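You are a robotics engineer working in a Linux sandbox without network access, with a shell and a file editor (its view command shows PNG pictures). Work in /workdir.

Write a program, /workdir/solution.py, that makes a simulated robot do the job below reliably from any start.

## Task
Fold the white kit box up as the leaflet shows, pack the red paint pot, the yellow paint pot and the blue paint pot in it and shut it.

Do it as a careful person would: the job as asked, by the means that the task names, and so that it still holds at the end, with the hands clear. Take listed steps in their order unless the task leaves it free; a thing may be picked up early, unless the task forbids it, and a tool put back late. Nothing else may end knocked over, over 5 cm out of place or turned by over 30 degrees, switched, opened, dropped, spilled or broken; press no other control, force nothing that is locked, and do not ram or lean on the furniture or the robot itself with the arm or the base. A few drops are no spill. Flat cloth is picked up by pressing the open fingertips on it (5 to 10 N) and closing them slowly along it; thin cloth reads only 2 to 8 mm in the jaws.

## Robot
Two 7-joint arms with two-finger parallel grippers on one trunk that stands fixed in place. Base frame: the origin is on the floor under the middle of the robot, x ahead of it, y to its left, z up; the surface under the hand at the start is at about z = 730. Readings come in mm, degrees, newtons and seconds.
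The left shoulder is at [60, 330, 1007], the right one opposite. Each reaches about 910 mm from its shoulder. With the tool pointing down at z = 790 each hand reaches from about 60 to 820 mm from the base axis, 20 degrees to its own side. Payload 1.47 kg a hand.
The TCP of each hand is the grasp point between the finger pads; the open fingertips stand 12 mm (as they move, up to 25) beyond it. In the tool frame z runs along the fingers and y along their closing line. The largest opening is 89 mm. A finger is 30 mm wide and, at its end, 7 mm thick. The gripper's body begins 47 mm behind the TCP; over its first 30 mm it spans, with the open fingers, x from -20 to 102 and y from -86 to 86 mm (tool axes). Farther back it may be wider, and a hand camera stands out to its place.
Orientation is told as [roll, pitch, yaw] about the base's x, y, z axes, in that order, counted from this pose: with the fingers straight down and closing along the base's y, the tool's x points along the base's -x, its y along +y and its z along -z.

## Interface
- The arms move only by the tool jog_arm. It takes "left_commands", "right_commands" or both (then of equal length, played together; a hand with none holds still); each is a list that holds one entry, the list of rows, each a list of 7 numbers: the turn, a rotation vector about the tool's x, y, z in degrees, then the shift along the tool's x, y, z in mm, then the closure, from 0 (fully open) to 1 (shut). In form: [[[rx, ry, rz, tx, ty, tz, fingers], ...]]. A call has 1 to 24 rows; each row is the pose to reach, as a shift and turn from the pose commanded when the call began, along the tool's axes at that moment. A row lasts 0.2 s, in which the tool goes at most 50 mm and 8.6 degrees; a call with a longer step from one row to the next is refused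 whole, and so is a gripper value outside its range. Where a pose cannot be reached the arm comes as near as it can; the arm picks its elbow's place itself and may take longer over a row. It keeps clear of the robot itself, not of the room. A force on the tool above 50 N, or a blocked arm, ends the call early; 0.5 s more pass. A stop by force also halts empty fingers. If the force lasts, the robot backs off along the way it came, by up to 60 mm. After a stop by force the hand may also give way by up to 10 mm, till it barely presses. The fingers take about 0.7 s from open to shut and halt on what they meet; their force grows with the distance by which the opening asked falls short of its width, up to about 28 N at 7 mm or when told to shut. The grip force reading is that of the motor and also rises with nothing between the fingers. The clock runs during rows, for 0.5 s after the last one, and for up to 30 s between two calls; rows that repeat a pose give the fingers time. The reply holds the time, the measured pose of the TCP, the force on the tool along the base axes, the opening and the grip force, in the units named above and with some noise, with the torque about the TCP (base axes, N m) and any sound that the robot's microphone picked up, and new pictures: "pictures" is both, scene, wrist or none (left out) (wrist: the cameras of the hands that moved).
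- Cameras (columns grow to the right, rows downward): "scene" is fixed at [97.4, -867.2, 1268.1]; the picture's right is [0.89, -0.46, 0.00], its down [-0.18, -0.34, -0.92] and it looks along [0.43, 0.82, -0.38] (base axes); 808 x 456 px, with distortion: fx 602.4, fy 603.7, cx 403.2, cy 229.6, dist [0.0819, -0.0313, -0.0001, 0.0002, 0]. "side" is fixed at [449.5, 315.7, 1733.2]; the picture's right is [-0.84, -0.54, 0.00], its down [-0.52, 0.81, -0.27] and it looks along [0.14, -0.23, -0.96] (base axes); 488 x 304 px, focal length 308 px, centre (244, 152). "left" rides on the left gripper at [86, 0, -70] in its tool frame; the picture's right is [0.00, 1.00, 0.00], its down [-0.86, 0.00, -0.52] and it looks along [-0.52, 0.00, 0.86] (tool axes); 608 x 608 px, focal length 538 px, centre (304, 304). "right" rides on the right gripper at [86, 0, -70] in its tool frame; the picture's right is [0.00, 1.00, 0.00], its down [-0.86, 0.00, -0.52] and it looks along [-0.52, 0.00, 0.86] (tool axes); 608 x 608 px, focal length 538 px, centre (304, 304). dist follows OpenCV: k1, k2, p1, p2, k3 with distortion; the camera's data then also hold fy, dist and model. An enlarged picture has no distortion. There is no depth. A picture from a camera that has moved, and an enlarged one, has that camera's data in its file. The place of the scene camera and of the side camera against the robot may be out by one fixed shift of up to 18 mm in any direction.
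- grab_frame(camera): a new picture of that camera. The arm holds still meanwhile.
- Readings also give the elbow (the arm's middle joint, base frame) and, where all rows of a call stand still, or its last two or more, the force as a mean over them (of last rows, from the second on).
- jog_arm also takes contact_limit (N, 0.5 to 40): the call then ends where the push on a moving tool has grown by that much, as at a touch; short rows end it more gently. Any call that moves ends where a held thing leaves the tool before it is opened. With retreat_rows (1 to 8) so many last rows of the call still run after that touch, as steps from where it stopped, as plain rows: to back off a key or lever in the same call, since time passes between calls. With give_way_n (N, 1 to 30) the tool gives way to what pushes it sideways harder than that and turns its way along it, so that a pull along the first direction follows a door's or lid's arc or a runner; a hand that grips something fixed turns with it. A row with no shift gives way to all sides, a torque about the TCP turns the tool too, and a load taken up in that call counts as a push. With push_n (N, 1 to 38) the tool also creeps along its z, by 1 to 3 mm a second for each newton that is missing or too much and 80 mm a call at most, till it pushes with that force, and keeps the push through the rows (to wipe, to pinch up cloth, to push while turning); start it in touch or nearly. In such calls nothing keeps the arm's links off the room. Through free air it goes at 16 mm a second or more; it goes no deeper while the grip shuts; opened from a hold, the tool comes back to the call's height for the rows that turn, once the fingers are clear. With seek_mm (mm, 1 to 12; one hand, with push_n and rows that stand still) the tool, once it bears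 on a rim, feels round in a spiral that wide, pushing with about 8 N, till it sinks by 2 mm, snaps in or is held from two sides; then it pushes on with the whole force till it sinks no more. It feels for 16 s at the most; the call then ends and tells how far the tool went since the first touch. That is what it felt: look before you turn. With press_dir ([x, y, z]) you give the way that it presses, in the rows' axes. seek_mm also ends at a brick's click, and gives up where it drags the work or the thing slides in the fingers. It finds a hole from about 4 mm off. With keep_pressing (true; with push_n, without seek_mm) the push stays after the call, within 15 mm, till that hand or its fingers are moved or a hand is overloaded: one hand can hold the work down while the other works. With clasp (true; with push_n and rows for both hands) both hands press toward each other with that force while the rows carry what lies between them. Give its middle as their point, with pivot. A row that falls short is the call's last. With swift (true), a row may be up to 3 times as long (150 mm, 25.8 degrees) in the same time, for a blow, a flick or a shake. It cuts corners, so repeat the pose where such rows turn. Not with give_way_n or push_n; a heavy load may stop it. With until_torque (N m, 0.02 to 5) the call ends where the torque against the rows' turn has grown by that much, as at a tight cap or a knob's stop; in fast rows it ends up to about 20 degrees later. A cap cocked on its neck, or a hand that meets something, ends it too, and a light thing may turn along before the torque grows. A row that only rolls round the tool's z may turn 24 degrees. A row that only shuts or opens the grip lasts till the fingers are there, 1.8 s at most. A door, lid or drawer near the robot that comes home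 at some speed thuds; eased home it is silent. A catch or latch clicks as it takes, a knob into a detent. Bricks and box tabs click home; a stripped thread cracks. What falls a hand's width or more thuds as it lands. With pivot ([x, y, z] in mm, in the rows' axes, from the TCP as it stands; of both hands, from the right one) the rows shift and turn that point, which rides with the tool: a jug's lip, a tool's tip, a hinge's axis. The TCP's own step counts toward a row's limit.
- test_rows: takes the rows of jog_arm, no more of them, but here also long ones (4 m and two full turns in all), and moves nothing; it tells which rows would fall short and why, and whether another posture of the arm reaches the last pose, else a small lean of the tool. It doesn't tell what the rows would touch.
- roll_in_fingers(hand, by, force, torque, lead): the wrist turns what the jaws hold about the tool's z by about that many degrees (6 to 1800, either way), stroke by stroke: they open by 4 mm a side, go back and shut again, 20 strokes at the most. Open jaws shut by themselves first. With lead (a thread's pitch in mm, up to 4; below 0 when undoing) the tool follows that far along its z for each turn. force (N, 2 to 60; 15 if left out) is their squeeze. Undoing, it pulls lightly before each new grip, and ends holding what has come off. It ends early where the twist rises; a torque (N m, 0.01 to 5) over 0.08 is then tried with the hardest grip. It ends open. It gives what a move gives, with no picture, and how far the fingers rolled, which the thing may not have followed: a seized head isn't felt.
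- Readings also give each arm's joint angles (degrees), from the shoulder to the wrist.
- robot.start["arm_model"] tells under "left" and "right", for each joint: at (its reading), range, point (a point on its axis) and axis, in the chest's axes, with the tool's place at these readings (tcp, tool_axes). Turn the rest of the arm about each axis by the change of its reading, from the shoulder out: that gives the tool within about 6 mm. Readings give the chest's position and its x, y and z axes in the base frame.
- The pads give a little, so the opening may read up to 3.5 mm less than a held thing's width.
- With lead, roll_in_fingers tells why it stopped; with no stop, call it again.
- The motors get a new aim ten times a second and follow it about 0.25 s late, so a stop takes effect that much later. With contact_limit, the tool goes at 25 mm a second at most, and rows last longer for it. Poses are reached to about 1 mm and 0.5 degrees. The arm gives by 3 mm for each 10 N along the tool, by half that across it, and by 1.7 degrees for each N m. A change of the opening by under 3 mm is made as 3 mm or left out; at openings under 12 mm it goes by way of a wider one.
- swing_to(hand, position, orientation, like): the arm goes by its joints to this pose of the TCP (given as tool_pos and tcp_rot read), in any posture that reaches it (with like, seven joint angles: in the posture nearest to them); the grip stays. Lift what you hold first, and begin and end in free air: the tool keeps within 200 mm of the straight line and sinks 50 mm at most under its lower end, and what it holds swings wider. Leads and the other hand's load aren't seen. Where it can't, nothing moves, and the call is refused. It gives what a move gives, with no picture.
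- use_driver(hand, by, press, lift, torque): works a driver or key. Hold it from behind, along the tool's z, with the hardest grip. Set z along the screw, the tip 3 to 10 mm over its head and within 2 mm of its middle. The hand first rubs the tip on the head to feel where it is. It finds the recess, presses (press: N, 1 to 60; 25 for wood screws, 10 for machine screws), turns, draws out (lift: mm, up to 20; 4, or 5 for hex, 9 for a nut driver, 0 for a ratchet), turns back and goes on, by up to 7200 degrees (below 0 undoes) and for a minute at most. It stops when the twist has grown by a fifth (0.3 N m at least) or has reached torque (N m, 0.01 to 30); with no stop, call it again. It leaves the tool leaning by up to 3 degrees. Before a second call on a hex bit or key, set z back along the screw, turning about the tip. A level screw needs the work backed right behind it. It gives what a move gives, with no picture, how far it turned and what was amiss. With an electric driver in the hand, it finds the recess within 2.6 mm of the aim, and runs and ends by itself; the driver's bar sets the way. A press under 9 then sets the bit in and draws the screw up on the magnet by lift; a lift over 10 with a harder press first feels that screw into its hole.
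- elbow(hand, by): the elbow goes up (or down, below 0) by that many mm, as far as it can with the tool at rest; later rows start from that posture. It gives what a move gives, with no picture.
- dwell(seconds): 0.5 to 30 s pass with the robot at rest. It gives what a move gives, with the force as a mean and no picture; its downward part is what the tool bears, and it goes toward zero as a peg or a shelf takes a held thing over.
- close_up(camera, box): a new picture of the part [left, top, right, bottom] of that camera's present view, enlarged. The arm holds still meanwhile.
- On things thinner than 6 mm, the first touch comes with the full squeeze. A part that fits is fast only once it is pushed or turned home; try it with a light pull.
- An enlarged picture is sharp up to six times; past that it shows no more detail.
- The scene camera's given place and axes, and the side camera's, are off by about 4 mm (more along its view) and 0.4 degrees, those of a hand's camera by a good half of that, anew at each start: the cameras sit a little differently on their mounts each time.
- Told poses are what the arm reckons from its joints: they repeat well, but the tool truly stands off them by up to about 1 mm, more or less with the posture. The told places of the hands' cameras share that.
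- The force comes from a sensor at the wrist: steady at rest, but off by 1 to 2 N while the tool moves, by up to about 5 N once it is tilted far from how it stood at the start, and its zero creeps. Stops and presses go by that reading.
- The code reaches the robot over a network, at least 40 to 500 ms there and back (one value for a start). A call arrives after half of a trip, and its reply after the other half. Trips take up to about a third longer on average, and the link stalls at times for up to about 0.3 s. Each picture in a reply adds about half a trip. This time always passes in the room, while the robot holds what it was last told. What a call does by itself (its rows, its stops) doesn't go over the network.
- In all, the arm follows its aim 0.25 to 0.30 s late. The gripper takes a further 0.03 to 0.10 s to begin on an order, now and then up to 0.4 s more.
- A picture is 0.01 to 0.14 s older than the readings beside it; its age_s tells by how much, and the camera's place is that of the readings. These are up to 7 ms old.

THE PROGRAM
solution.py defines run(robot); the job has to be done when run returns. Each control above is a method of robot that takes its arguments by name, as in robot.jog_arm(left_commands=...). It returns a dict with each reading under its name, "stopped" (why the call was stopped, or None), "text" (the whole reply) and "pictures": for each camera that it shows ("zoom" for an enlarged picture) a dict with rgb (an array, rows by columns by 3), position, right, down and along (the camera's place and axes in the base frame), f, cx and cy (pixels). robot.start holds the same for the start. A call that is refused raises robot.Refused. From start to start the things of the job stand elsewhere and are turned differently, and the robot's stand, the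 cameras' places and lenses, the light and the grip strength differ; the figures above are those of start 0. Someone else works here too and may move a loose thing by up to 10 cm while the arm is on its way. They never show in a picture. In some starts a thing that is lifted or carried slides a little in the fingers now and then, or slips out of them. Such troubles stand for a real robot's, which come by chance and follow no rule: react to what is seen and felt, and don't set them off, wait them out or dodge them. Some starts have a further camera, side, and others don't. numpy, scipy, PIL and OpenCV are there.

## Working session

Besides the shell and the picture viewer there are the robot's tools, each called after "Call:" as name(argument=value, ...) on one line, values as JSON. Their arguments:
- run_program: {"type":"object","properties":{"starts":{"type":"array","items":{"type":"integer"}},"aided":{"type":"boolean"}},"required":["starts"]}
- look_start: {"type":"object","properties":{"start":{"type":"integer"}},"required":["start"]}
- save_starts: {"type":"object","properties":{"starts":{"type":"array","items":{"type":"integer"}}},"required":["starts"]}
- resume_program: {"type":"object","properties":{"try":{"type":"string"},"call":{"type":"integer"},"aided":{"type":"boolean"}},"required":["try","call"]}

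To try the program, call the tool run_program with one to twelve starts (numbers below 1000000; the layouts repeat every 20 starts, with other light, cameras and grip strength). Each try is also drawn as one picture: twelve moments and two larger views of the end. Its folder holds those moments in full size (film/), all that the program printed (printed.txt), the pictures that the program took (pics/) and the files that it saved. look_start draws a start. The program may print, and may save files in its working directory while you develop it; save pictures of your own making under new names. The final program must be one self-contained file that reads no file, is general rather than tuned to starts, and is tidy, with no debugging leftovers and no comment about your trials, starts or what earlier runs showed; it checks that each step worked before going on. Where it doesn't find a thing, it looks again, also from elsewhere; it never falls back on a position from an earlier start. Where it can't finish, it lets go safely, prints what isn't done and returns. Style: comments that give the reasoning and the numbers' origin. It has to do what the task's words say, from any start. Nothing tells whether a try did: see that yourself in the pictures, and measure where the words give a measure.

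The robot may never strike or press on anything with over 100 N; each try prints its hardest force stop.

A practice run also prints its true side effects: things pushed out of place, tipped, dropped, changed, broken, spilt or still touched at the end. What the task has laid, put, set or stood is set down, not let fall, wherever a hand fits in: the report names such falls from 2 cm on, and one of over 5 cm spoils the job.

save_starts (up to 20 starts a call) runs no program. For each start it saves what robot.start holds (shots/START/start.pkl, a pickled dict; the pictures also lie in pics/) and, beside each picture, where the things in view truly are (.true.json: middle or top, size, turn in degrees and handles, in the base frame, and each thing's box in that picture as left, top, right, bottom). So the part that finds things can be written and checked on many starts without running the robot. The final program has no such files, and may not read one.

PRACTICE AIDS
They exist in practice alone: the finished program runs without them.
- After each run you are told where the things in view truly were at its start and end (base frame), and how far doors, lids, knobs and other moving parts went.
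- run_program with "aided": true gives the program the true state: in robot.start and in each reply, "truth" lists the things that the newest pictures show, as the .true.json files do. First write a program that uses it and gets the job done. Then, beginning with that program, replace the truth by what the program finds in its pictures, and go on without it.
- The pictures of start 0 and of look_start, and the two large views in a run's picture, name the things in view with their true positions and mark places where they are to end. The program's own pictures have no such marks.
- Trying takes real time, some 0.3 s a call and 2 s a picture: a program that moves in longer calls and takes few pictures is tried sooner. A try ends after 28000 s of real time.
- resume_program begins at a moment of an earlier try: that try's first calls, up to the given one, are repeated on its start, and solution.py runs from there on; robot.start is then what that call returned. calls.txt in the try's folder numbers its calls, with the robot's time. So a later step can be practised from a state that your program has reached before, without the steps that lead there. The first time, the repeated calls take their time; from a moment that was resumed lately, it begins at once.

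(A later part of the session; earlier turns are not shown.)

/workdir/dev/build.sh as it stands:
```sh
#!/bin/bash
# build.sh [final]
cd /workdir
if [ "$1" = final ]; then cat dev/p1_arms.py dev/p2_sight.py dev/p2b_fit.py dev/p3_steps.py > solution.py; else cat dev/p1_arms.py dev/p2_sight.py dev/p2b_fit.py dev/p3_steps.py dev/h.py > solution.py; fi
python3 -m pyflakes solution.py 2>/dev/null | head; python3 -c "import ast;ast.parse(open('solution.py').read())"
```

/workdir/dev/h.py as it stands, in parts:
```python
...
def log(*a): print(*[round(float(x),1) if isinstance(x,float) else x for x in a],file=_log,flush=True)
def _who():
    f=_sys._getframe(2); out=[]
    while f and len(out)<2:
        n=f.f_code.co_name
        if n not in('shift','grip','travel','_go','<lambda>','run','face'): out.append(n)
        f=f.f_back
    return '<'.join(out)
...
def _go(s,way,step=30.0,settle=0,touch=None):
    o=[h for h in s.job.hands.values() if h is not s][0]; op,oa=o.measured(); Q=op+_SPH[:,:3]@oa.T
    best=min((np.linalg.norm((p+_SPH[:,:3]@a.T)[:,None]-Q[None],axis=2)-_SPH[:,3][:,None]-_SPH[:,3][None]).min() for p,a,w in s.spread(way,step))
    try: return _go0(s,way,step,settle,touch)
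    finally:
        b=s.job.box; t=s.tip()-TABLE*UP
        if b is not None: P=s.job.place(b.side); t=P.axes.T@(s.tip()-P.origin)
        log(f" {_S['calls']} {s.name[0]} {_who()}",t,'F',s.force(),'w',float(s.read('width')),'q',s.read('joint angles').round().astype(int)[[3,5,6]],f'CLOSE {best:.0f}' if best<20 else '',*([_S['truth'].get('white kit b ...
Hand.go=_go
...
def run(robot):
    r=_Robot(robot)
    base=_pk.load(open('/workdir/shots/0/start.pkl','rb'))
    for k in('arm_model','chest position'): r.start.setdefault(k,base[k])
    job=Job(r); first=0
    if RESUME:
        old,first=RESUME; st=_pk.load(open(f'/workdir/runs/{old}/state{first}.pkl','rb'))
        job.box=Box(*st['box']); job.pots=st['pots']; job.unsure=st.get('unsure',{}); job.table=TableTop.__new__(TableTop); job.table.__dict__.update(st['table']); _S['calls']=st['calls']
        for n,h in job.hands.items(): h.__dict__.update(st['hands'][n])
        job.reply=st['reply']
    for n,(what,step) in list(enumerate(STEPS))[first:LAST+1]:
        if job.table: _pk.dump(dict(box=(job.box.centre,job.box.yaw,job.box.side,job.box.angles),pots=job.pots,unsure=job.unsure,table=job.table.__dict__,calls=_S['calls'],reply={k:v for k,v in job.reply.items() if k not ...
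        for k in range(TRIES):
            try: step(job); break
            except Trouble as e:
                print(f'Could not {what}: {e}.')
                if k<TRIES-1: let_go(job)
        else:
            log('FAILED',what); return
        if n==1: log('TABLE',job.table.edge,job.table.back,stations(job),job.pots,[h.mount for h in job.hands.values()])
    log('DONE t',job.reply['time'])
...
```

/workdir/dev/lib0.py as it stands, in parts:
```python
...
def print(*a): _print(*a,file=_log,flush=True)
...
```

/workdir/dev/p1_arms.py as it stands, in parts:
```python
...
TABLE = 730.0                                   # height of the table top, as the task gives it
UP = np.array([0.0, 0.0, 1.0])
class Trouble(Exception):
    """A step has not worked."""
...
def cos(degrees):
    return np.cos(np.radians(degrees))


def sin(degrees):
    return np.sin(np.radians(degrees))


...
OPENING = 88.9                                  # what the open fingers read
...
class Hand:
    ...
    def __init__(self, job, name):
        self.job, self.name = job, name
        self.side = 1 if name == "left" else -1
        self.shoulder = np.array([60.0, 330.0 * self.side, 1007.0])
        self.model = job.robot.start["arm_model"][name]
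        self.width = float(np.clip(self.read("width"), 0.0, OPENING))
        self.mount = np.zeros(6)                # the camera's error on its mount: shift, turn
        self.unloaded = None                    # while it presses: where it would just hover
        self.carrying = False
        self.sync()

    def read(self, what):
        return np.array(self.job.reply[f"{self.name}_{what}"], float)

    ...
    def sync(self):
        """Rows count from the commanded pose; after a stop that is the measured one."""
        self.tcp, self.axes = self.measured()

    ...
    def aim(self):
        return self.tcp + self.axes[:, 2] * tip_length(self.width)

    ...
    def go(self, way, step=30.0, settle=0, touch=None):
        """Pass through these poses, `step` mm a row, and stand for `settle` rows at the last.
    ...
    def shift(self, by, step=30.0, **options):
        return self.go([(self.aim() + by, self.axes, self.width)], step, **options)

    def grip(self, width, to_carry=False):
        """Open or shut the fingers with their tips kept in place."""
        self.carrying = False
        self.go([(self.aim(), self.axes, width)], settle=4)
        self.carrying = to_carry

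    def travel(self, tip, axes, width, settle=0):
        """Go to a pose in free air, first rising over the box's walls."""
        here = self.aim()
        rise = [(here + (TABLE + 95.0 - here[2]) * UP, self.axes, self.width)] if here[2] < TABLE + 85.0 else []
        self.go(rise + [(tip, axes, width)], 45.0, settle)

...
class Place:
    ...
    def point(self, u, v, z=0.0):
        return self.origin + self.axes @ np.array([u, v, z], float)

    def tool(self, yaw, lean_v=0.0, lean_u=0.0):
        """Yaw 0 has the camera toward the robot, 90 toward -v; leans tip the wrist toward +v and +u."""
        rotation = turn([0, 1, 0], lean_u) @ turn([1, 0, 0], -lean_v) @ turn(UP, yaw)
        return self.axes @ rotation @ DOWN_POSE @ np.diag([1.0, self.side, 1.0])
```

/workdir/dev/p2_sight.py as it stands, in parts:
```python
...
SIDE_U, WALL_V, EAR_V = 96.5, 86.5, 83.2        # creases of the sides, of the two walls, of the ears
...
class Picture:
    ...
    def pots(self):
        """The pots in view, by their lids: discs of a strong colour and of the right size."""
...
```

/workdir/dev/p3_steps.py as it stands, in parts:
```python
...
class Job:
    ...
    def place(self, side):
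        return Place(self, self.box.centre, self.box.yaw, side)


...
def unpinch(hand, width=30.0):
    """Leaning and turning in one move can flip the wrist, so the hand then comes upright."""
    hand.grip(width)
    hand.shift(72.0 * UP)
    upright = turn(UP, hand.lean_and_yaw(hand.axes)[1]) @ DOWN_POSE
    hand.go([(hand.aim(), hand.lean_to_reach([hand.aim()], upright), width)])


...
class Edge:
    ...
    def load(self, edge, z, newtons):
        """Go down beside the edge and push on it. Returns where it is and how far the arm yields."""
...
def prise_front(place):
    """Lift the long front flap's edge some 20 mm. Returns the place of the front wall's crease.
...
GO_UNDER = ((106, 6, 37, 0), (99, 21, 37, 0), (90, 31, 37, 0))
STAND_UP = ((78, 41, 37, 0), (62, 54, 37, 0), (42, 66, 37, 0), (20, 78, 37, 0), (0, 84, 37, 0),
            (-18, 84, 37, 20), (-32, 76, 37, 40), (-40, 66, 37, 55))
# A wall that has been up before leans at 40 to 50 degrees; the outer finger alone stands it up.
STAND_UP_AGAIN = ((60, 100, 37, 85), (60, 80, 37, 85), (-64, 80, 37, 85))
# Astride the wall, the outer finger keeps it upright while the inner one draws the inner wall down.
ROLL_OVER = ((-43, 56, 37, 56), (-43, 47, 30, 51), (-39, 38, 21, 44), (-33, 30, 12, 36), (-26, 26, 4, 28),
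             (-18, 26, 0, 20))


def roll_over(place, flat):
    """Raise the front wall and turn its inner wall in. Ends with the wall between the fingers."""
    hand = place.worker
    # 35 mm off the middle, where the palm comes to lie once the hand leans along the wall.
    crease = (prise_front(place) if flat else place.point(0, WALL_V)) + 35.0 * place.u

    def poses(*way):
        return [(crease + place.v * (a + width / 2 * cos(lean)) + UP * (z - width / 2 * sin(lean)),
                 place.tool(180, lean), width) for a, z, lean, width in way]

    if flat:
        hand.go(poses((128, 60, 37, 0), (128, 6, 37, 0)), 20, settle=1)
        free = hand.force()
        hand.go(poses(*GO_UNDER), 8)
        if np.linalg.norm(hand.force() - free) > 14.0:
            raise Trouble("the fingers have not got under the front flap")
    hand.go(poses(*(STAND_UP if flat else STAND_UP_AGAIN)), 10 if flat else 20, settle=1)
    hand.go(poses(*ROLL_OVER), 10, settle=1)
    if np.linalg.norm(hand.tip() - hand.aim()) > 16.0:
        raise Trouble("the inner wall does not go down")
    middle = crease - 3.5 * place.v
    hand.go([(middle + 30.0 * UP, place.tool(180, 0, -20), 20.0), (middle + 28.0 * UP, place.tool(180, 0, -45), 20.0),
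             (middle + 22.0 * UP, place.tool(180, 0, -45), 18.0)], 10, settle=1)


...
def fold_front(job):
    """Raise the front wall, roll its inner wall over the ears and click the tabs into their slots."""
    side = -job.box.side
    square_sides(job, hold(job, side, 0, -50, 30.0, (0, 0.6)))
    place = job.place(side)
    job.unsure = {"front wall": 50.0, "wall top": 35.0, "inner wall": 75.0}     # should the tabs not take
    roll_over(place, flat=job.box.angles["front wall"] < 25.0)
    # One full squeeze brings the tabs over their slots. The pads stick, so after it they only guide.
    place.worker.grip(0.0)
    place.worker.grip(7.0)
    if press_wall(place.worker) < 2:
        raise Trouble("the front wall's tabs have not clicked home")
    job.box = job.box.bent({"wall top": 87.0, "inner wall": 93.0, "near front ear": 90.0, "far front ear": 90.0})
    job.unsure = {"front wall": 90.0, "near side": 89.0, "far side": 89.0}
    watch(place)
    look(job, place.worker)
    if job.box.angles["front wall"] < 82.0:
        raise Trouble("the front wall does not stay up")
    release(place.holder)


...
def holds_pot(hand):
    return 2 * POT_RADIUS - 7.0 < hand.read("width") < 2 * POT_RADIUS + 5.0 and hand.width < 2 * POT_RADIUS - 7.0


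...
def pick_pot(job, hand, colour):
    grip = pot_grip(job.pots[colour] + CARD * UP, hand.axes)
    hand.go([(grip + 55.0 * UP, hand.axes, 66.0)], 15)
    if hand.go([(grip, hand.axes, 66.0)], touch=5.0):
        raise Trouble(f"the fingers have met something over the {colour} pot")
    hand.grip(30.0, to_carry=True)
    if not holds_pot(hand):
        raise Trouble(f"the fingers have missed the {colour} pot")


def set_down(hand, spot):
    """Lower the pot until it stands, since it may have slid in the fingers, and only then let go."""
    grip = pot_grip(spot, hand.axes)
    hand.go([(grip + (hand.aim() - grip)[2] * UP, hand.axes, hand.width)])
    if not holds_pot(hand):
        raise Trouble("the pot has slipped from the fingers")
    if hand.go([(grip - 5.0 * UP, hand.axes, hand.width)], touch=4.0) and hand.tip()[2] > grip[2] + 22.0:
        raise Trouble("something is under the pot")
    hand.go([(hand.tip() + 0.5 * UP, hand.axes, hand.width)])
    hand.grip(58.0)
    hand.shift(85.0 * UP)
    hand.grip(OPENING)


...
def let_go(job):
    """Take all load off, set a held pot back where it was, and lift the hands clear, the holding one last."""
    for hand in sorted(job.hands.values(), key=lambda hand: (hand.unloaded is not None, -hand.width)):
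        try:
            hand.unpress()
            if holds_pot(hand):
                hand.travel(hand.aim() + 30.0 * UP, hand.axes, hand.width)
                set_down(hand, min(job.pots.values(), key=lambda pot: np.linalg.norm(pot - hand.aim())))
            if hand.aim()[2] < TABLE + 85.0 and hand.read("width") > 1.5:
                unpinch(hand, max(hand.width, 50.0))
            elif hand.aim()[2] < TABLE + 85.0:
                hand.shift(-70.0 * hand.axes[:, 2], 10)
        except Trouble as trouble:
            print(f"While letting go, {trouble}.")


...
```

```bash
cd /workdir && for f in runs/03[789]_start* runs/040_start*; do echo "== $f: $(grep -A45 'STEP 8' $f/log.txt | grep -E 'roll_over<fold_front' | tail -n +2 | head -5| sed -E 's/ +/ /g; s/roll_over<fold_front//; s/ q \[.*//' | tr '\n' '|')"; done | cut -c1-330; ls runs/040_start15 runs/040_start15/film
```

```text
== runs/037_start16:  205 l  [ 35. -179.4 15.7] F [-0.1 1.7 -0.6] w 0.0| 206 l  [ 35.4 -71.7 64.7] F [-0.9 2.1 2.9] w 39.6| 207 l  [ 34.7 -75.4 24.9] F [-0.1 -7.5 0.1] w 28.1|
== runs/037_start6:  189 r  [ 34.6 -179.3 16.3] F [-0.7 -2.4 -0.7] w 0.0| 190 r  [ 34.8 -70. 67.1] F [-0.9 -2.1 3.3] w 40.8| 191 r  [ 35.1 -74.9 28.9] F [1.4 2.6 2.5] w 27.5|
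== runs/037_start8: 
== runs/038_start0:  194 r  [ 35.7 -177.4 15.8] F [-0.8 -1.6 -0.1] w 0.0| 195 r  [ 36.5 -69.2 66.1] F [-2. -4.2 4.2] w 39.5| 196 r  [ 37.6 -66.7 48.9] F [-5.4 0. 24.9] w 37.6|
== runs/038_start10:  178 r  [ 36.3 -179.8 16.3] F [ 0.1 -1.4 -0.1] w 0.0| 179 r  [ 36.4 -70.9 66. ] F [-0.4 -2. 4.2] w 40.0| 180 r  [ 36.9 -77.7 25.4] F [2.7 1.9 0.2] w 22.9|
== runs/038_start12:  181 r  [ 36.6 -177.1 16.9] F [ 1.1 -1.9 -2.8] w 0.0| 182 r  [ 36.9 -68.8 66.5] F [ 0.5 -3.4 1.7] w 40.7| 185 r  [ 35.5 -76.4 28.4] F [1.1 1.2 2.9] w 23.2|
== runs/038_start13:  178 r  [ 35.2 -177.8 15.1] F [ 0.4 -0.5 -1.1] w 0.0| 179 r  [ 35.4 -69.6 65.2] F [ 0. -2.4 3.2] w 39.7| 180 r  [ 35.3 -74.1 28.6] F [0.6 2.4 3.2] w 27.9|
== runs/038_start16:  211 l  [ 36. -179. 16.4] F [ 0.2 1.2 -0.5] w 0.0| 212 l  [ 36. -70.1 65.5] F [0.4 0.9 3.2] w 40.0| 213 l  [ 35.5 -75.8 25.1] F [ 1.1 -4.6 0. ] w 25.7|
== runs/038_start17:  180 r  [ 35.6 -178.1 16.9] F [ 0.6 -1.3 -0.5] w 0.0| 181 r  [ 35.4 -70.9 66.9] F [ 0.4 -2.8 2.7] w 40.0| 182 r  [ 32.5 -76.1 26.4] F [-2.7 0.6 0.8] w 25.6|
== runs/038_start3:  183 r  [ 34.9 -177.4 16.6] F [-1.6 -1.5 0.4] w 0.0| 184 r  [ 35.4 -69.6 67.1] F [-1.4 -1.9 3.8] w 40.7| 185 r  [ 36.1 -67.8 46.4] F [-5.8 1.8 24.4] w 38.1|
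== runs/038_start8:  190 r  [ 35.1 -178.3 17.2] F [ 0.3 -2.1 -1.3] w 0.0| 191 r  [ 35.4 -69.7 67.1] F [-0.3 -3.3 2.9] w 40.0| 192 r  [ 35.7 -74.3 28.6] F [ 3.2 3.3 -0.2] w 28.1|
== runs/039_start1: 
== runs/039_start11:  195 r  [ 34.7 -179.4 16.8] F [-0.1 -0.6 -0.9] w 0.0| 196 r  [ 34.6 -71.1 66.3] F [-0.5 -1.2 1.6] w 40.3| 197 r  [ 34.2 -77. 27. ] F [ 2.6 3.5 -1.2] w 23.2|
== runs/039_start14:  179 r  [ 38.2 -188.1 19.7] F [ -2.8 -15.4 10.9] w 0.0| 180 r  [ 33.2 -213.9 16.5] F [0.3 0.1 0.6] w 0.0| 201 r  [ 34.3 -212.6 6. ] F [0.2 0.4 0.8] w 0.0| 202 r  [ 38.6 -187.4 20.4] F [ -2.5 -16.3 11.4] w 0.0| 203 r  [ 34.1 -212.6 16.4] F [0. 0.5 0.6] w 0.0|
== runs/039_start15:  179 r  [ 33.8 -178.4 15.9] F [ 0.3 -3. 0.1] w 0.0| 180 r  [ 35.1 -70. 65.7] F [-1.2 -4.5 4.3] w 39.9| 181 r  [ 36. -67.8 48.8] F [-7.4 -2.1 29.7] w 37.2|
== runs/039_start16:  213 l  [ 35. -179.3 15.7] F [-0.2 1.3 -0.7] w 0.0| 214 l  [ 35.6 -70.6 64.9] F [-0.3 0. 3.5] w 40.0| 215 l  [ 35.5 -75.2 25.4] F [ 0.4 -5.6 0.9] w 27.2|
== runs/039_start18:  180 r  [ 35.2 -178.4 16. ] F [ 0.1 -1.6 -0.7] w 0.0| 181 r  [ 35.3 -70. 66. ] F [ 0.1 -1.9 3.6] w 39.9| 182 r  [ 35.7 -75.7 26.9] F [ 3.7 3.9 -0.6] w 25.6| 221 r  [ 35.6 -214.3 7. ] F [ 0.3 -0.1 0.1] w 0.0| 222 r  [ 35.1 -178.2 17.4] F [ 0.4 -0.2 0. ] w 0.0|
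== runs/039_start19:  198 r  [ 34.8 -179.2 16.9] F [ 0.3 -1.3 -0.2] w 0.0| 199 r  [ 35. -71.5 65.9] F [ 0.7 -2.5 2.1] w 39.5| 200 r  [ 34.7 -77.5 26.8] F [ 3.1 2.7 -1. ] w 24.4|
== runs/039_start2:  194 r  [ 37.6 -188.1 19.4] F [ -2.6 -16.8 10.9] w 0.0| 195 r  [ 33.5 -214.5 16.8] F [0. 0.1 0.4] w 0.0| 217 r  [ 33.4 -213. 6.1] F [ 0.6 -0.6 0.3] w 0.0| 218 r  [ 38.5 -187.8 19.5] F [ -0.9 -17.9 11.5] w 0.0| 219 r  [ 33.5 -212.3 16.5] F [0.3 0. 0.4] w 0.0|
== runs/039_start4:  190 r  [ 41.2 -188.8 23.7] F [ -1.6 -16.3 12.2] w 0.0| 191 r  [ 35.6 -211.4 18.2] F [ 1. -0.4 1.5] w 0.0| 212 r  [ 35.5 -210.3 8.6] F [ 0.5 -0.5 1.6] w 0.0| 213 r  [ 42. -187.7 24.9] F [ -1.5 -17.2 12.9] w 0.0| 214 r  [ 36.2 -209.9 19.2] F [ 0.4 -0.4 1.4] w 0.0|
== runs/039_start5:  195 r  [ 35. -180. 17.] F [-0.2 -1. 0. ] w 0.0| 196 r  [ 35.2 -71.4 66.8] F [-1.1 -2.1 3.6] w 39.6| 199 r  [ 35. -77.3 29.5] F [-0.5 2.3 3.9] w 22.3|
== runs/039_start7:  194 r  [ 33.7 -178.3 16. ] F [-0.2 -1. -0.7] w 0.0| 195 r  [ 34.3 -70. 65.3] F [-0.7 -2.8 3.2] w 40.0| 198 r  [ 34.4 -76.2 28.4] F [-0.7 0.9 2.5] w 22.4|
== runs/039_start9:  195 r  [ 35.2 -177.6 16.6] F [-1.5 -1.5 0. ] w 0.0| 196 r  [ 35.9 -69.5 66. ] F [-1.9 -2. 3.5] w 40.7| 197 r  [ 35.9 -74.8 27.9] F [1.9 2.2 0. ] w 26.2|
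== runs/040_start0:  198 r  [ 34.6 -177. 31.4] F [-0.9 -1.9 -0.1] w 0.0| 199 r  [ 35.6 -69.1 52.6] F [-0.6 -2.4 4.2] w 55.3| 200 r  [ 35. -73.8 29.1] F [3.5 4.6 2.4] w 27.9| 201 r  [ 34.8 -78.9 29.7] F [-0.8 1.4 10.6] w 18.4|
== runs/040_start1:  196 r  [ 35.1 -177.5 30.9] F [-0.1 -1.1 -1.2] w 0.0| 197 r  [ 36. -69.1 51.8] F [-0.2 -1.4 3. ] w 56.1| 198 r  [ 34.5 -75.2 26.8] F [ 1.2 4.8 -0.7] w 28.8| 201 r  [ 35. -81.1 25.4] F [-2.4 2.1 5.2] w 18.3|
== runs/040_start14:  182 r  [ 32.6 -175.3 30.9] F [-0.4 -1.2 -0.1] w 0.0| 183 r  [ 33.6 -67.2 51.6] F [ 0.8 -2.2 4. ] w 55.2| 184 r  [ 33.2 -75.1 27.4] F [1.3 2.9 2.1] w 26.5| 185 r  [ 33.1 -78.7 29.2] F [-1.5 1.3 10.7] w 20.0|
== runs/040_start15:  195 r  [ 36.6 -175.9 33.1] F [ 0.3 -3.5 -0.5] w 0.0| 196 r  [ 37.2 -67.3 53.6] F [-0.8 -3.8 3.7] w 55.2| 197 r  [ 37.9 -68.6 47.2] F [-6.2 -3.8 20. ] w 35.7| 211 r  [ 37.4 -56.7 56.7] F [ 0.9 -4.5 1.4] w 86.3| 212 r  [ 36.4 -71.5 27.4] F [1.7 3.6 0.1] w 50.4|
== runs/040_start18:  180 r  [ 33. -177.5 30.6] F [ 0.3 -2.3 -0.2] w 0.0| 181 r  [ 33.8 -69.1 51.2] F [ 0.5 -2.4 3.7] w 55.2| 182 r  [ 32.8 -73.1 29.6] F [2.8 7.1 2.5] w 30.4| 183 r  [ 32.7 -78.7 30.8] F [-2.9 1. 13.6] w 19.9|
== runs/040_start2:  197 r  [ 34.1 -176.8 30.3] F [-0.1 -1.7 -0.3] w 0.0| 198 r  [ 35. -67.9 51.2] F [ 0.6 -2.5 3.6] w 55.2| 199 r  [ 34.9 -75. 27.2] F [2. 2.7 1.5] w 27.6| 200 r  [ 34. -79.6 25.6] F [0.1 2.4 6. ] w 18.7|
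== runs/040_start4:  192 r  [ 35.8 -175.4 32.6] F [ 1.2 -2.1 1.3] w 0.0| 193 r  [ 36.2 -66.4 52.6] F [ 0.8 -2.9 5.1] w 56.0| 194 r  [ 35.6 -72.1 29.9] F [2.2 3.5 3.2] w 30.0| 195 r  [ 35.1 -77.6 30.5] F [ 0.8 0.2 11.4] w 19.2| 211 r  [ 36.7 -57.2 54.5] F [ 1.2 -3.5 2.1] w 86.5|
runs/040_start15:
calls.txt
film
film.png
log.txt
pics
printed.txt
solution.py
state2.pkl
state3.pkl
state4.pkl
state5.pkl
state6.pkl
state7.pkl
state8.pkl
views.pkl

runs/040_start15/film:
00_0s.png
01_31s.png
02_49s.png
03_72s.png
04_96s.png
05_127s.png
06_151s.png
07_196s.png
08_254s.png
09_314s.png
10_372s.png
11_457s.png
```

```bash
cd /workdir && grep -B6 -A22 "press_wall" runs/040_start0/log.txt | cut -c1-170 | head -50; grep -A14 -E "^ 196 r roll_over" runs/038_start0/log.txt | cut -c1-170;  grep -A14 -E "^ 181 r roll_over" runs/039_start15/log.txt | cut -c1-170
```

```text
 198 r roll_over<fold_front [  34.6 -177.    31.4] F [-0.9 -1.9 -0.1] w 0.0 q [101  32  -9] 
 199 r roll_over<fold_front [ 35.6 -69.1  52.6] F [-0.6 -2.4  4.2] w 55.3 q [89 31  4] 
 200 r roll_over<fold_front [ 35.  -73.8  29.1] F [3.5 4.6 2.4] w 27.9 q [57 64 38] 
 201 r roll_over<fold_front [ 34.8 -78.9  29.7] F [-0.8  1.4 10.6] w 18.4 q [103   5  83] 
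 202 r fold_front<placed [ 34.2 -83.5  24.9] F [-3.3 -2.1  4.5] w 9.1 q [103   5  83] 
 203 r fold_front<placed [ 34.5 -83.3  24.5] F [-1.5 -2.   4. ] w 9.1 q [103   5  83] 
 204 r press_wall<press_wall [ 34.5 -83.4  24.4] F [-2.2 -2.1  7.8] w 9.1 q [103   5  84]  59.9 119.5
 205 r press_wall<press_wall [ 34.6 -83.2  23.4] F [ 0.  -0.8 12.8] w 9.1 q [103   5  84]  60.5 119.0
 206 r press_wall<press_wall [ 34.  -83.4  21.6] F [ 1.1 -0.9 17.2] w 9.7 q [103   5  83]  60.9 118.6
 207 r press_wall<press_wall [ 33.9 -83.3  20.9] F [ 0.  -1.6 23.4] w 9.7 q [103   5  83]  62.1 117.5
 208 r press_wall<press_wall [ 33.8 -83.1  19.8] F [-1.6 -1.6 27.9] w 9.7 q [103   5  83]  66.9 113.0
 209 r press_wall<press_wall [ 33.9 -83.4  18.6] F [ 0.7 -0.6 29.6] w 9.7 q [103   5  83]  79.7 100.6
  NOTE heard: click, click
 210 r press_wall<press_wall [ 33.7 -83.3  18. ] F [-1.8 -2.6 35. ] w 9.7 q [103   5  83]  80.7 99.7
 211 r press_wall<press_wall [ 33.4 -83.3  17.3] F [-0.6 -3.7 35.3] w 9.7 q [103   5  83]  83.3 97.1
 213 r press_wall<press_wall [ 32.6 -84.   20.1] F [-2.  -0.2 -0.4] w 9.7 q [103   6  82]  86.9 93.6
 214 r unpinch<press_wall [ 34.5 -83.   23.6] F [-0.2 -0.2  0.1] w 30.0 q [103   5  82]  85.5 93.7
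 215 r unpinch<press_wall [ 34.7 -83.8  95.5] F [-0.2 -0.2  0.5] w 30.0 q [105  11  77]  85.5 93.7
 216 r unpinch<press_wall [ 34.5 -83.2  95.8] F [-0.6 -0.1  0.3] w 30.0 q [56 71 35]  85.5 93.7
 217 r watch<fold_front [   0.3 -142.8  282. ] F [-0.4 -0.3  0.3] w 88.7 q [ 95  55 -78] 
LOOK 218 (562.0,186.0,1.3) NS=89 FS=89 NBE=87 FBE=86 NFE=90 FFE=90 FW=90 WT=86 IW=94 err [-0.1 -0.7] -0.2 FW:90 NS:89 FS:88 
 219 l unpress<release [ 0.5 52.  18. ] F [-0.2 -0.8  0.5] w 0.0 q [120  44 -40] 
 220 l release<fold_front [ 0.5 51.6 93. ] F [-0.5 -0.8 -0.2] w 0.0 q [120  51 -32] 
DONE t 504.9
 196 r roll_over<fold_front [ 37.6 -66.7  48.9] F [-5.4  0.  24.9] w 37.6 q [56 64 37] 
  NOTE stopped in row 7 (right hand): the held thing left the tool; the commanded pose is now the measured one [-1.9, -0.9, 4.2] [-2.1, -0.1, 3.8]
 198 l go<press_tabs_home [ 0.7 49.9  3.6] F [-0.1  2.  31.2] w 0.0 q [119  43 -44] 
  NOTE stopped in row 2 (right hand): the held thing left the tool; the commanded pose is now the measured one [-2.0, -1.1, 3.7] [0.2, 1.6, 1.0]
 200 l go<press_tabs_home [ 1.  49.5  3.7] F [-0.5  2.  31.1] w 0.0 q [119  43 -44] 
 201 r press_tabs_home<fold_front [ 33.8 -79.7  29.1] F [-0.9  3.5  1. ] w 18.8 q [103   6  82] 
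 202 r press_tabs_home<fold_front [ 33.8 -84.4  28.7] F [-4.2 -2.9  2.7] w 9.1 q [103   6  82] 
 203 r press_tabs_home<fold_front [ 34.1 -84.5  28.2] F [-1.9 -2.4  0.9] w 9.1 q [103   6  82] 
 204 r press_tabs_home<fold_front [ 34.2 -84.5  28.2] F [-7.7 -6.3 13.1] w 9.1 q [103   6  82] 
 205 r press_tabs_home<fold_front [ 34.7 -84.3  27.9] F [-7.7 -6.1 20.3] w 9.1 q [103   5  82] 
 206 r press_tabs_home<fold_front [ 34.9 -84.3  25.8] F [-5.  -4.8 24.7] w 9.1 q [103   5  83] 
 207 r press_tabs_home<fold_front [ 35.5 -84.4  23.5] F [-5.1 -5.  30.6] w 9.1 q [103   5  83] 
 208 r press_tabs_home<fold_front [ 35.6 -84.5  22.2] F [-5.1 -5.4 35.2] w 9.1 q [103   5  83] 
 209 r press_tabs_home<fold_front [ 35.7 -84.4  21.6] F [-6.3 -5.2 38.7] w 9.1 q [103   5  82] 
 210 r press_tabs_home<fold_front [ 35.6 -84.4  20.6] F [-6.3 -6.1 41.8] w 9.7 q [103   5  82] 
 181 r roll_over<fold_front [ 36.  -67.8  48.8] F [-7.4 -2.1 29.7] w 37.2 q [72 61 27] 
  NOTE stopped in row 8 (right hand): the held thing left the tool; the commanded pose is now the measured one [-1.4, -0.4, 4.1] [1.5, -1.8, 0.3]
 183 l go<fold_front [-1.8 48.8  3.1] F [-5.5  3.  35.5] w 0.0 q [130  38 -46] 
 184 r fold_front<placed [ 32.  -76.9  29.1] F [-0.9  4.8 -0.8] w 22.1 q [110   4  48] 
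 185 r fold_front<placed [ 33.  -83.4  28.6] F [-4.1 -1.9  1.6] w 9.7 q [111   5  48] 
 186 r press_wall<fold_front [ 33.5 -83.2  28.2] F [-3.2 -2.9 -0.1] w 10.1 q [111   5  48]  57.2 120.7
 187 r press_wall<fold_front [ 35.2 -83.4  26.2] F [-4.6 -4.3  8.3] w 9.7 q [110   5  49]  58.5 120.1
 188 r press_wall<fold_front [ 35.7 -83.5  23.3] F [-0.5 -2.1 11.6] w 9.7 q [110   4  49]  59.6 119.6
 189 r press_wall<fold_front [ 35.4 -83.5  20.8] F [-2.5 -3.3 19.7] w 9.7 q [110   4  48]  60.6 118.8
 190 r press_wall<fold_front [ 35.3 -83.4  19.5] F [-2.7 -4.1 26.7] w 9.7 q [110   4  48]  67.8 111.9
 191 r press_wall<fold_front [ 35.5 -83.4  17.9] F [-4.6 -4.2 30.4] w 9.7 q [110   4  48]  80.2 100.0
  NOTE heard: click, click
 192 r press_wall<fold_front [ 35.4 -83.4  17.6] F [-2.9 -3.3 34.6] w 10.1 q [110   4  48]  80.4 99.9
 193 r press_wall<fold_front [ 35.4 -83.4  17.4] F [-4.3 -4.  37.8] w 10.1 q [110   4  48]  81.4 99.0
 194 r press_wall<fold_front [ 35.4 -83.7  16.6] F [-4.9 -4.9 39.8] w 10.1 q [110   4  48]  84.6 95.9
```

```bash
cd /workdir && python3 - <<'E'
s=open('dev/h.py').read()
s=s.replace("""        old,first=RESUME; st=_pk.load(open(f'/workdir/runs/{old}/state{first}.pkl','rb'))
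""","""        c=[(_pk.load(open(f'/workdir/runs/{old}/state{first}.pkl','rb')),first,old) for old,first in (RESUME if isinstance(RESUME,list) else [RESUME])]
        st,first,old=min(c,key=lambda e:sum(np.abs(np.array(e[0]['reply'][k])-r.start[k]).sum() for k in('left_tool_pos','right_tool_pos','left_joint angles','right_joint angles')) if 'left_tool_pos' in r.start else 0); log('RESUMED',old,first)
""")
s=s.replace("""*([_S['truth'].get('white kit box '+k,{}).get('now') for k in('wall top','inner wall')] if 'press_wall' in _who() else [])""","""*([_S['truth'].get('white kit box '+k,{}).get('now') for k in('front wall','wall top','inner wall','left front ear','right front ear')] if 'press_wall' in _who() or 'roll' in _who() or 'fold_front' in _who() else [])""")
open('dev/h.py','w').write(s)
E
grep -H "STEP 8" runs/040_start{15,0,4,18}/log.txt runs/038_start{0,3}/log.txt runs/039_start15/log.txt | head -12
cat > dev/opts.py <<'E'
USE_TRUTH=False; RESUME=[("040_start15",8),("040_start0",8),("039_start15",8),("038_start3",8)]; LAST=8; TRIES=1
INJECT='''
def roll_over(place, flat):
    hand = place.worker
    crease = (prise_front(place) if flat else place.point(0, WALL_V)) + 35.0 * place.u
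    def poses(*way):
        return [(crease + place.v * (a + width / 2 * cos(lean)) + UP * (z - width / 2 * sin(lean)),
                 place.tool(180, lean), width) for a, z, lean, width in way]
    hand.go(poses((128, 60, 37, 0), (128, 6, 37, 0)), 20, settle=1)
    hand.go(poses(*GO_UNDER), 8)
    for p in poses(*STAND_UP): hand.go([p],10)
    for i,p in enumerate(poses(*ROLL_OVER)):
        hand.go([p],10)
        if i in (1,3,5):
            hand.job.robot.grab_frame(camera=place.holder.name); hand.job.robot.grab_frame(camera=hand.name); hand.job.robot.close_up(camera="scene",box=[200,100,600,330])
    raise Trouble('end')
'''
E
dev/build.sh; python3 - <<'E'
import pickle
for r in ("040_start15","040_start0","039_start15","038_start3"):
    s=pickle.load(open(f'/workdir/runs/{r}/state8.pkl','rb')); print(r,s['calls'],s['hands']['left'].keys())
E
tail -5 runs/040_start15/calls.txt
```

```text
runs/040_start15/log.txt:STEP 8 fold and lock the front wall call 166 t 339.9
runs/040_start15/log.txt:STEP 8 fold and lock the front wall call 202 t 412.8
runs/040_start15/log.txt:STEP 8 fold and lock the front wall call 218 t 445.2
runs/040_start0/log.txt:STEP 8 fold and lock the front wall call 168 t 383.2
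runs/040_start4/log.txt:STEP 8 fold and lock the front wall call 162 t 346.2
runs/040_start4/log.txt:STEP 8 fold and lock the front wall call 202 t 428.4
runs/040_start18/log.txt:STEP 8 fold and lock the front wall call 150 t 335.3
runs/038_start0/log.txt:STEP 8 fold and lock the front wall call 166 t 383.6
runs/038_start3/log.txt:STEP 8 fold and lock the front wall call 154 t 338.2
runs/039_start15/log.txt:STEP 8 fold and lock the front wall call 151 t 320.8
040_start15 166 dict_keys(['name', 'side', 'shoulder', 'model', 'width', 'mount', 'unloaded', 'carrying', 'tcp', 'axes'])
040_start0 168 dict_keys(['name', 'side', 'shoulder', 'model', 'width', 'mount', 'unloaded', 'carrying', 'tcp', 'axes'])
039_start15 151 dict_keys(['name', 'side', 'shoulder', 'model', 'width', 'mount', 'unloaded', 'carrying', 'tcp', 'axes'])
038_start3 154 dict_keys(['name', 'side', 'shoulder', 'model', 'width', 'mount', 'unloaded', 'carrying', 'tcp', 'axes'])
219 450.6 s jog_arm
220 451.6 s jog_arm
221 451.6 s grab_frame
222 456.5 s jog_arm
223 456.6 s grab_frame
```

Call:
resume_program(try="040_start15", call=166, aided=true)

```text
start 15: the program ran to its end; ended at 415 s after 53 calls; force stops 0; side effects: kit box is still touched; kit box front is still touched; kit box inner is still touched; picture: runs/041_start15/film.png
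truly, at the start (base frame, mm): white kit box middle [594.0, 122.0, 731.0], turned 5.0 degrees; red paint pot middle [793.0, -90.0, 744.0], turned -156.0 degrees; white kit box inside top [594.0, 124.0, 733.0], turned 5.0 degrees; yellow paint pot middle [568.0, -201.0, 744.0], turned -22.0 degrees; blue paint pot middle [661.0, -135.0, 744.0], turned -7.0 degrees; white kit box left back ear middle [462.0, 224.0, 731.0], turned to 0.0 degrees (shut 90.0, open 0.0); white kit box left lid wing middle [464.0, 337.0, 731.0], turned to 0.0 degrees (shut 90.0, open 0.0); white kit box back wall middle [585.0, 235.0, 731.0], turned to -0.0 degrees (shut 90.0, open 0.0); white kit box lid middle [576.0, 343.0, 731.0], turned to 0.0 degrees (shut 90.0, open 0.0); white kit box left side middle [471.0, 112.0, 731.0], turned to 0.0 degrees (shut 90.0, open 0.0); white kit box lid flap middle [568.0, 446.0, 731.0], turned to 0.0 degrees (shut 90.0, open 0.0); white kit box right back ear middle [708.0, 244.0, 731.0], turned to 0.0 degrees (shut 90.0, open 0.0); white kit box right lid wing middle [688.0, 355.0, 731.0], turned to 0.0 degrees (shut 90.0, open 0.0); white kit box left front ear middle [481.0, 0.0, 731.0], turned to -0.0 degrees (shut 90.0, open 0.0); white kit box right side middle [717.0, 132.0, 731.0], turned to 0.0 degrees (shut 90.0, open 0.0); white kit box front wall middle [603.0, 9.0, 731.0], turned to -0.0 degrees (shut 90.0, open 0.0)
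truly, at the end (base frame, mm): white kit box middle [514.0, 189.0, 731.0], turned 2.0 degrees; red paint pot middle [793.0, -90.0, 744.0], turned -156.0 degrees; white kit box inside top [514.0, 191.0, 733.0], turned 2.0 degrees; yellow paint pot middle [568.0, -201.0, 744.0], turned -22.0 degrees; blue paint pot middle [661.0, -135.0, 744.0], turned -7.0 degrees; white kit box wall top middle [517.0, 104.0, 788.0], turned to 28.1 degrees (shut 90.0, open 0.0); white kit box inner wall middle [516.0, 121.0, 769.0], turned to 116.1 degrees (shut 90.0, open 0.0); white kit box right front ear middle [587.0, 108.0, 760.0], turned to 89.5 degrees (shut 90.0, open 0.0); white kit box front wall middle [517.0, 102.0, 758.0], turned to 89.5 degrees (shut 90.0, open 0.0); white kit box back wall middle [510.0, 302.0, 732.0], turned to 0.3 degrees (shut 90.0, open 0.0); white kit box right back ear middle [581.0, 276.0, 760.0], turned to 87.0 degrees (shut 90.0, open 0.0); white kit box left back ear middle [442.0, 272.0, 760.0], turned to 85.9 degrees (shut 90.0, open 0.0); white kit box right side middle [613.0, 192.0, 758.0], turned to 85.0 degrees (shut 90.0, open 0.0); white kit box left front ear middle [447.0, 103.0, 760.0], turned to 89.5 degrees (shut 90.0, open 0.0); white kit box left side middle [415.0, 186.0, 758.0], turned to 85.0 degrees (shut 90.0, open 0.0); white kit box lid middle [507.0, 410.0, 732.0], turned to -0.3 degrees (shut 90.0, open 0.0)
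truly, parts that move: white kit box left back ear turns from 90 (shut) to 0 (open) degrees: 0 at the start, -14.2 to 162.7 on the way, 85.9 at the end; white kit box left lid wing turns from 90 (shut) to 0 (open) degrees: 0 at the start, 0 to 0.1 on the way, 0.1 at the end; white kit box back wall turns from 90 (shut) to 0 (open) degrees: -0 at the start, -0 to 0.3 on the way, 0.3 at the end; white kit box lid turns from 90 (shut) to 0 (open) degrees: 0 at the start, -0.3 to 0 on the way, -0.3 at the end; white kit box left side turns from 90 (shut) to 0 (open) degrees: 0 at the start, 0 to 141.5 on the way, 85 at the end; white kit box lid flap turns from 90 (shut) to 0 (open) degrees: 0 at the start, 0 to 0 on the way, 0 at the end; white kit box right back ear turns from 90 (shut) to 0 (open) degrees: 0 at the start, -10.8 to 164.3 on the way, 87 at the end; white kit box right lid wing turns from 90 (shut) to 0 (open) degrees: 0 at the start, 0 to 0.1 on the way, 0 at the end
Could not fold and lock the front wall: end.
```

```bash
cd /workdir && grep -E "roll_over|RESUMED" runs/041_start15/log.txt | tail -19 | sed -E 's/ +/ /g' | cut -c1-170; ls runs/041_start15/pics | tail -12
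```

```text
RESUMED 040_start15 8
 193 r prise_front<roll_over [ 1.2 -184.6 48.6] F [ 5.1 -8.4 6.9] w 0.0 q [105 45 -62] -0.1 19.1 44.0 85.2 90.6
 194 r prise_front<roll_over [ 1.8 -225.7 60.7] F [ 0.4 -0.7 0. ] w 0.0 q [110 45 -66] -0.0 4.9 17.4 85.2 90.6
 195 r roll_over<fold_front [ 37.5 -213.3 6.8] F [ 0.4 -1.5 -0.1] w 0.0 q [109 44 -36] -0.0 4.9 17.4 85.2 90.6
 196 r roll_over<fold_front [ 39.6 -179.9 34.6] F [-1. -8.5 4.9] w 0.0 q [107 44 -30] -0.1 16.0 42.1 85.2 90.6
 197 r roll_over<fold_front [ 39.6 -166.3 44.2] F [ 1. -5.1 2.1] w 0.0 q [106 44 -27] 2.5 19.2 52.3 85.2 90.6
 198 r roll_over<fold_front [ 38.7 -150.3 56.2] F [ 1.2 -4.6 0.9] w 0.0 q [105 44 -24] 10.5 19.5 57.9 85.2 90.6
 199 r roll_over<fold_front [ 38.9 -129.8 68. ] F [ 0.5 -4.5 1. ] w 0.0 q [104 44 -20] 24.3 20.2 63.0 85.2 90.6
 200 r roll_over<fold_front [ 37.9 -106.7 80.5] F [ 1.5 -3.5 0.9] w 0.0 q [102 43 -17] 44.3 18.9 59.5 85.2 90.6
 201 r roll_over<fold_front [ 37.2 -85.3 86.3] F [ 0.5 -3.2 0.9] w 0.0 q [ 99 43 -14] 61.6 17.0 54.5 85.2 90.6
 202 r roll_over<fold_front [ 36.8 -74.7 80.8] F [ 0. -2.3 1.3] w 19.9 q [ 98 42 -14] 74.9 15.8 51.4 87.0 90.6
 203 r roll_over<fold_front [ 37.6 -69.1 69.5] F [-1.2 -2.6 5. ] w 41.6 q [ 97 41 -14] 87.6 14.8 48.3 89.2 90.6
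 204 r roll_over<fold_front [ 38. -67. 53.1] F [ 0.4 -2.7 3.1] w 55.2 q [ 96 40 -16] 90.6 18.0 58.8 91.4 91.5
 205 r roll_over<fold_front [ 38.1 -65. 42. ] F [-0.4 -3.8 3.3] w 55.2 q [ 95 40 -17] 90.9 21.9 70.5 94.9 94.6
 206 r roll_over<fold_front [ 37.9 -64.2 38.8] F [ 0.3 -3.1 4.6] w 50.0 q [93 40 -6] 90.8 22.3 81.3 93.9 93.7
 210 r roll_over<fold_front [ 37.6 -66.1 34. ] F [ 0.4 -1.7 3.4] w 43.7 q [89 44 5] 90.6 21.5 96.2 92.0 92.0
 211 r roll_over<fold_front [ 38. -68.2 31.7] F [ 0.2 -0.7 5.2] w 37.6 q [83 50 15] 90.1 20.9 106.3 90.9 90.8
 215 r roll_over<fold_front [ 37.7 -70.5 30.3] F [-0.4 0. 5.3] w 33.6 q [76 56 23] 89.3 23.7 111.6 89.5 89.5
 216 r roll_over<fold_front [ 37. -73.3 29.2] F [2.1 2.6 2.2] w 29.2 q [72 60 26] 89.4 27.5 115.2 89.5 89.5
252_left.json
252_left.png
253_right.json
253_right.png
254_zoom.json
254_zoom.png
257_left.json
257_left.png
258_right.json
258_right.png
259_zoom.json
259_zoom.png
```

```bash
cd /workdir && cat > dev/opts.py <<'E'
USE_TRUTH=False; RESUME=[("040_start15",8),("040_start0",8),("039_start15",8),("038_start3",8)]; LAST=8; TRIES=1
INJECT='''
def roll_over(place, flat):
    hand = place.worker
    crease = (prise_front(place) if flat else place.point(0, WALL_V)) + 35.0 * place.u
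    def poses(*way):
        return [(crease + place.v * (a + width / 2 * cos(lean)) + UP * (z - width / 2 * sin(lean)),
                 place.tool(180, lean), width) for a, z, lean, width in way]
    hand.go(poses((128, 60, 37, 0), (128, 6, 37, 0)), 20, settle=1)
    hand.go(poses(*GO_UNDER), 8)
    hand.go(poses(*STAND_UP),10,settle=1)
    log('crease',place.axes.T@(crease-place.origin))
    hand.go(poses(*ROLL_OVER),10,settle=1)
    hand.job.robot.grab_frame(camera=place.holder.name); hand.job.robot.grab_frame(camera=hand.name)
    hand.go(poses(ROLL_OVER[-1]),10,settle=1)
    raise Trouble('end')
'''
E
dev/build.sh
```

```text
(no output)
```

Call:
resume_program(try="040_start15", call=166, aided=true)

```text
start 15: the program ran to its end; ended at 405 s after 34 calls; force stops 0; side effects: kit box is still touched; kit box front is still touched; kit box inner is still touched; picture: runs/042_start15/film.png
truly, at the start (base frame, mm): white kit box middle [594.0, 122.0, 731.0], turned 5.0 degrees; red paint pot middle [793.0, -90.0, 744.0], turned -156.0 degrees; white kit box inside top [594.0, 124.0, 733.0], turned 5.0 degrees; yellow paint pot middle [568.0, -201.0, 744.0], turned -22.0 degrees; blue paint pot middle [661.0, -135.0, 744.0], turned -7.0 degrees; white kit box left back ear middle [462.0, 224.0, 731.0], turned to 0.0 degrees (shut 90.0, open 0.0); white kit box left lid wing middle [464.0, 337.0, 731.0], turned to 0.0 degrees (shut 90.0, open 0.0); white kit box back wall middle [585.0, 235.0, 731.0], turned to -0.0 degrees (shut 90.0, open 0.0); white kit box lid middle [576.0, 343.0, 731.0], turned to 0.0 degrees (shut 90.0, open 0.0); white kit box left side middle [471.0, 112.0, 731.0], turned to 0.0 degrees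 (shut 90.0, open 0.0); white kit box lid flap middle [568.0, 446.0, 731.0], turned to 0.0 degrees (shut 90.0, open 0.0); white kit box right back ear middle [708.0, 244.0, 731.0], turned to 0.0 degrees (shut 90.0, open 0.0); white kit box right lid wing middle [688.0, 355.0, 731.0], turned to 0.0 degrees (shut 90.0, open 0.0); white kit box left front ear middle [481.0, 0.0, 731.0], turned to -0.0 degrees (shut 90.0, open 0.0); white kit box right side middle [717.0, 132.0, 731.0], turned to 0.0 degrees (shut 90.0, open 0.0); white kit box front wall middle [603.0, 9.0, 731.0], turned to -0.0 degrees (shut 90.0, open 0.0)
truly, at the end (base frame, mm): white kit box middle [513.0, 190.0, 731.0], turned 2.0 degrees; red paint pot middle [793.0, -90.0, 744.0], turned -156.0 degrees; white kit box inside top [513.0, 192.0, 733.0], turned 2.0 degrees; yellow paint pot middle [568.0, -201.0, 744.0], turned -22.0 degrees; blue paint pot middle [661.0, -135.0, 744.0], turned -7.0 degrees; white kit box wall top middle [516.0, 105.0, 788.0], turned to 32.0 degrees (shut 90.0, open 0.0); white kit box right front ear middle [586.0, 109.0, 760.0], turned to 89.5 degrees (shut 90.0, open 0.0); white kit box inner wall middle [516.0, 122.0, 769.0], turned to 112.7 degrees (shut 90.0, open 0.0); white kit box front wall middle [516.0, 103.0, 758.0], turned to 89.3 degrees (shut 90.0, open 0.0); white kit box back wall middle [509.0, 303.0, 732.0], turned to 0.3 degrees (shut 90.0, open 0.0); white kit box right back ear middle [580.0, 277.0, 760.0], turned to 87.0 degrees (shut 90.0, open 0.0); white kit box left back ear middle [441.0, 273.0, 760.0], turned to 85.9 degrees (shut 90.0, open 0.0); white kit box right side middle [612.0, 194.0, 758.0], turned to 85.2 degrees (shut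 90.0, open 0.0); white kit box left front ear middle [447.0, 104.0, 760.0], turned to 89.5 degrees (shut 90.0, open 0.0); white kit box left side middle [415.0, 187.0, 758.0], turned to 85.2 degrees (shut 90.0, open 0.0); white kit box lid middle [505.0, 411.0, 732.0], turned to -0.3 degrees (shut 90.0, open 0.0)
truly, parts that move: white kit box left back ear turns from 90 (shut) to 0 (open) degrees: 0 at the start, 0 to 86 on the way, 85.9 at the end; white kit box left lid wing turns from 90 (shut) to 0 (open) degrees: 0 at the start, 0 to 0.1 on the way, 0.1 at the end; white kit box back wall turns from 90 (shut) to 0 (open) degrees: -0 at the start, -0 to 0.3 on the way, 0.3 at the end; white kit box lid turns from 90 (shut) to 0 (open) degrees: 0 at the start, -0.3 to 0 on the way, -0.3 at the end; white kit box left side turns from 90 (shut) to 0 (open) degrees: 0 at the start, 0 to 92 on the way, 85.2 at the end; white kit box lid flap turns from 90 (shut) to 0 (open) degrees: 0 at the start, 0 to 0 on the way, 0 at the end; white kit box right back ear turns from 90 (shut) to 0 (open) degrees: 0 at the start, 0 to 87.1 on the way, 87 at the end; white kit box right lid wing turns from 90 (shut) to 0 (open) degrees: 0 at the start, 0 to 0 on the way, 0 at the end
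Could not fold and lock the front wall: end.
```

```bash
cd /workdir; grep -E "roll_over|RESUMED|crease" runs/042_start15/log.txt | tail -19 | sed -E 's/ +/ /g' | cut -c1-170; ls runs/042_start15/pics | tail -4
```

```text
RESUMED 040_start15 8
 192 r prise_front<roll_over [ 0.6 -184.5 47.7] F [ 2.8 -9.8 8.8] w 0.0 q [105 45 -62] -0.1 15.8 46.9 85.2 90.6
 193 r prise_front<roll_over [ 2.5 -225.7 60.7] F [ 0.2 -0.8 -0.1] w 0.0 q [110 45 -66] -0.0 3.4 19.4 85.2 90.6
 194 r roll_over<fold_front [ 37.2 -213. 7. ] F [ 0.1 -1.4 0.1] w 0.0 q [109 44 -36] -0.0 3.4 19.4 85.2 90.6
 195 r roll_over<fold_front [ 37.9 -175.7 32.5] F [ 0.7 -3.8 0. ] w 0.0 q [107 43 -29] 10.1 10.8 32.7 85.2 90.6
 196 r roll_over<fold_front [ 37.6 -66.8 53.6] F [-1.2 -3.6 3.6] w 55.2 q [ 96 40 -16] 91.7 22.4 51.7 103.7 102.9
crease [35. 86.7 0.3]
 197 r roll_over<fold_front [ 38.7 -73.8 34.6] F [ 0.8 -0.7 8.7] w 26.0 q [72 60 26] 89.1 32.0 109.9 89.5 89.5
 200 r roll_over<fold_front [ 38.6 -74.9 34.4] F [-0.7 -3. 9.6] w 24.4 q [72 61 26] 89.3 32.0 112.7 89.5 89.5
238_left.json
238_left.png
239_right.json
239_right.png
```

```bash
cd /workdir && python3 - <<'E'
s=open('dev/p3_steps.py').read()
a=s.index("STAND_UP = ((78, 41")
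b=s.index("def roll_over(")
s=s[:a]+'''STAND_UP = ((78, 41, 37, 0), (62, 54, 37, 0), (42, 66, 37, 0), (20, 78, 37, 0), (0, 84, 37, 0),
            (-18, 87, 37, 20), (-36, 84, 37, 44))
# A wall that has been up before leans at 40 to 50 degrees; the outer finger alone stands it up.
STAND_UP_AGAIN = ((-4, 125, 37, 85), (-4, 76, 37, 85), (-40, 85, 37, 85), (-63, 94, 37, 85), (-40, 84, 37, 56))
# Astride the wall, the inner finger draws the inner wall down. It slides toward the crease as it goes
# and so pulls the wall against the outer finger: a wall pushed inward levers the ears into the way.
ROLL_OVER = ((-46, 73, 37, 62), (-47, 63, 37, 63), (-44, 54, 35, 57), (-40.5, 46, 29, 49.5), (-36, 39, 21, 41.5),
             (-31, 32, 12, 34.5), (-25, 27, 4, 27.5), (-18, 26, 0, 20))


'''+s[b:]
s=s.replace('''    hand.go(poses(*ROLL_OVER), 10, settle=1)
''','''    for pose in poses(*ROLL_OVER):              # one call each, since the fingers lag behind the arm
        hand.go([pose], 10)
''')
s=s.replace('''    place.worker.grip(0.0)
    place.worker.grip(7.0)
''','''    place.worker.grip(0.0)
    if place.worker.read("width") > 14.0:       # the two walls with an ear between them read 9
        raise Trouble("the inner wall has not turned in")
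    place.worker.grip(7.0)
''')
s=s.replace('''    if not holds_pot(hand):
        raise Trouble(f"the fingers have missed the {colour} pot")
''','''    if not holds_pot(hand):
        raise Trouble(f"the fingers have missed the {colour} pot")
    hand.pot = colour
''')
s=s.replace('''    hand.grip(58.0)
    hand.shift(85.0 * UP)''','''    hand.pot = None
    hand.grip(58.0)
    hand.shift(85.0 * UP)''')
s=s.replace('''            if holds_pot(hand):
                hand.travel(hand.aim() + 30.0 * UP, hand.axes, hand.width)
                set_down(hand, min(job.pots.values(), key=lambda pot: np.linalg.norm(pot - hand.aim())))
            if hand.aim()[2] < TABLE + 85.0 and hand.read("width") > 1.5:
                unpinch(hand, max(hand.width, 50.0))
''','''            colour, hand.pot = hand.pot, None
            if colour and holds_pot(hand):
                hand.travel(hand.aim() + 30.0 * UP, hand.axes, hand.width)
                set_down(hand, job.pots[colour])
            if hand.aim()[2] < TABLE + 85.0 and hand.read("width") > 1.5:
                unpinch(hand, min(hand.read("width") + 25.0, OPENING))
''')
open('dev/p3_steps.py','w').write(s)
s=open('dev/p1_arms.py').read()
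s=s.replace("        self.carrying = False\n        self.sync()","        self.carrying, self.pot = False, None    # whether its grip is meant to last, and on which pot\n        self.sync()")
open('dev/p1_arms.py','w').write(s)
E
grep -n "carrying, self.pot" dev/p1_arms.py
cat > dev/opts.py <<'E'
USE_TRUTH=False; RESUME=[("040_start15",8),("040_start0",8),("039_start15",8),("038_start3",8)]; LAST=8; TRIES=3
E
dev/build.sh
```

```text
68:        self.carrying, self.pot = False, None    # whether its grip is meant to last, and on which pot
```

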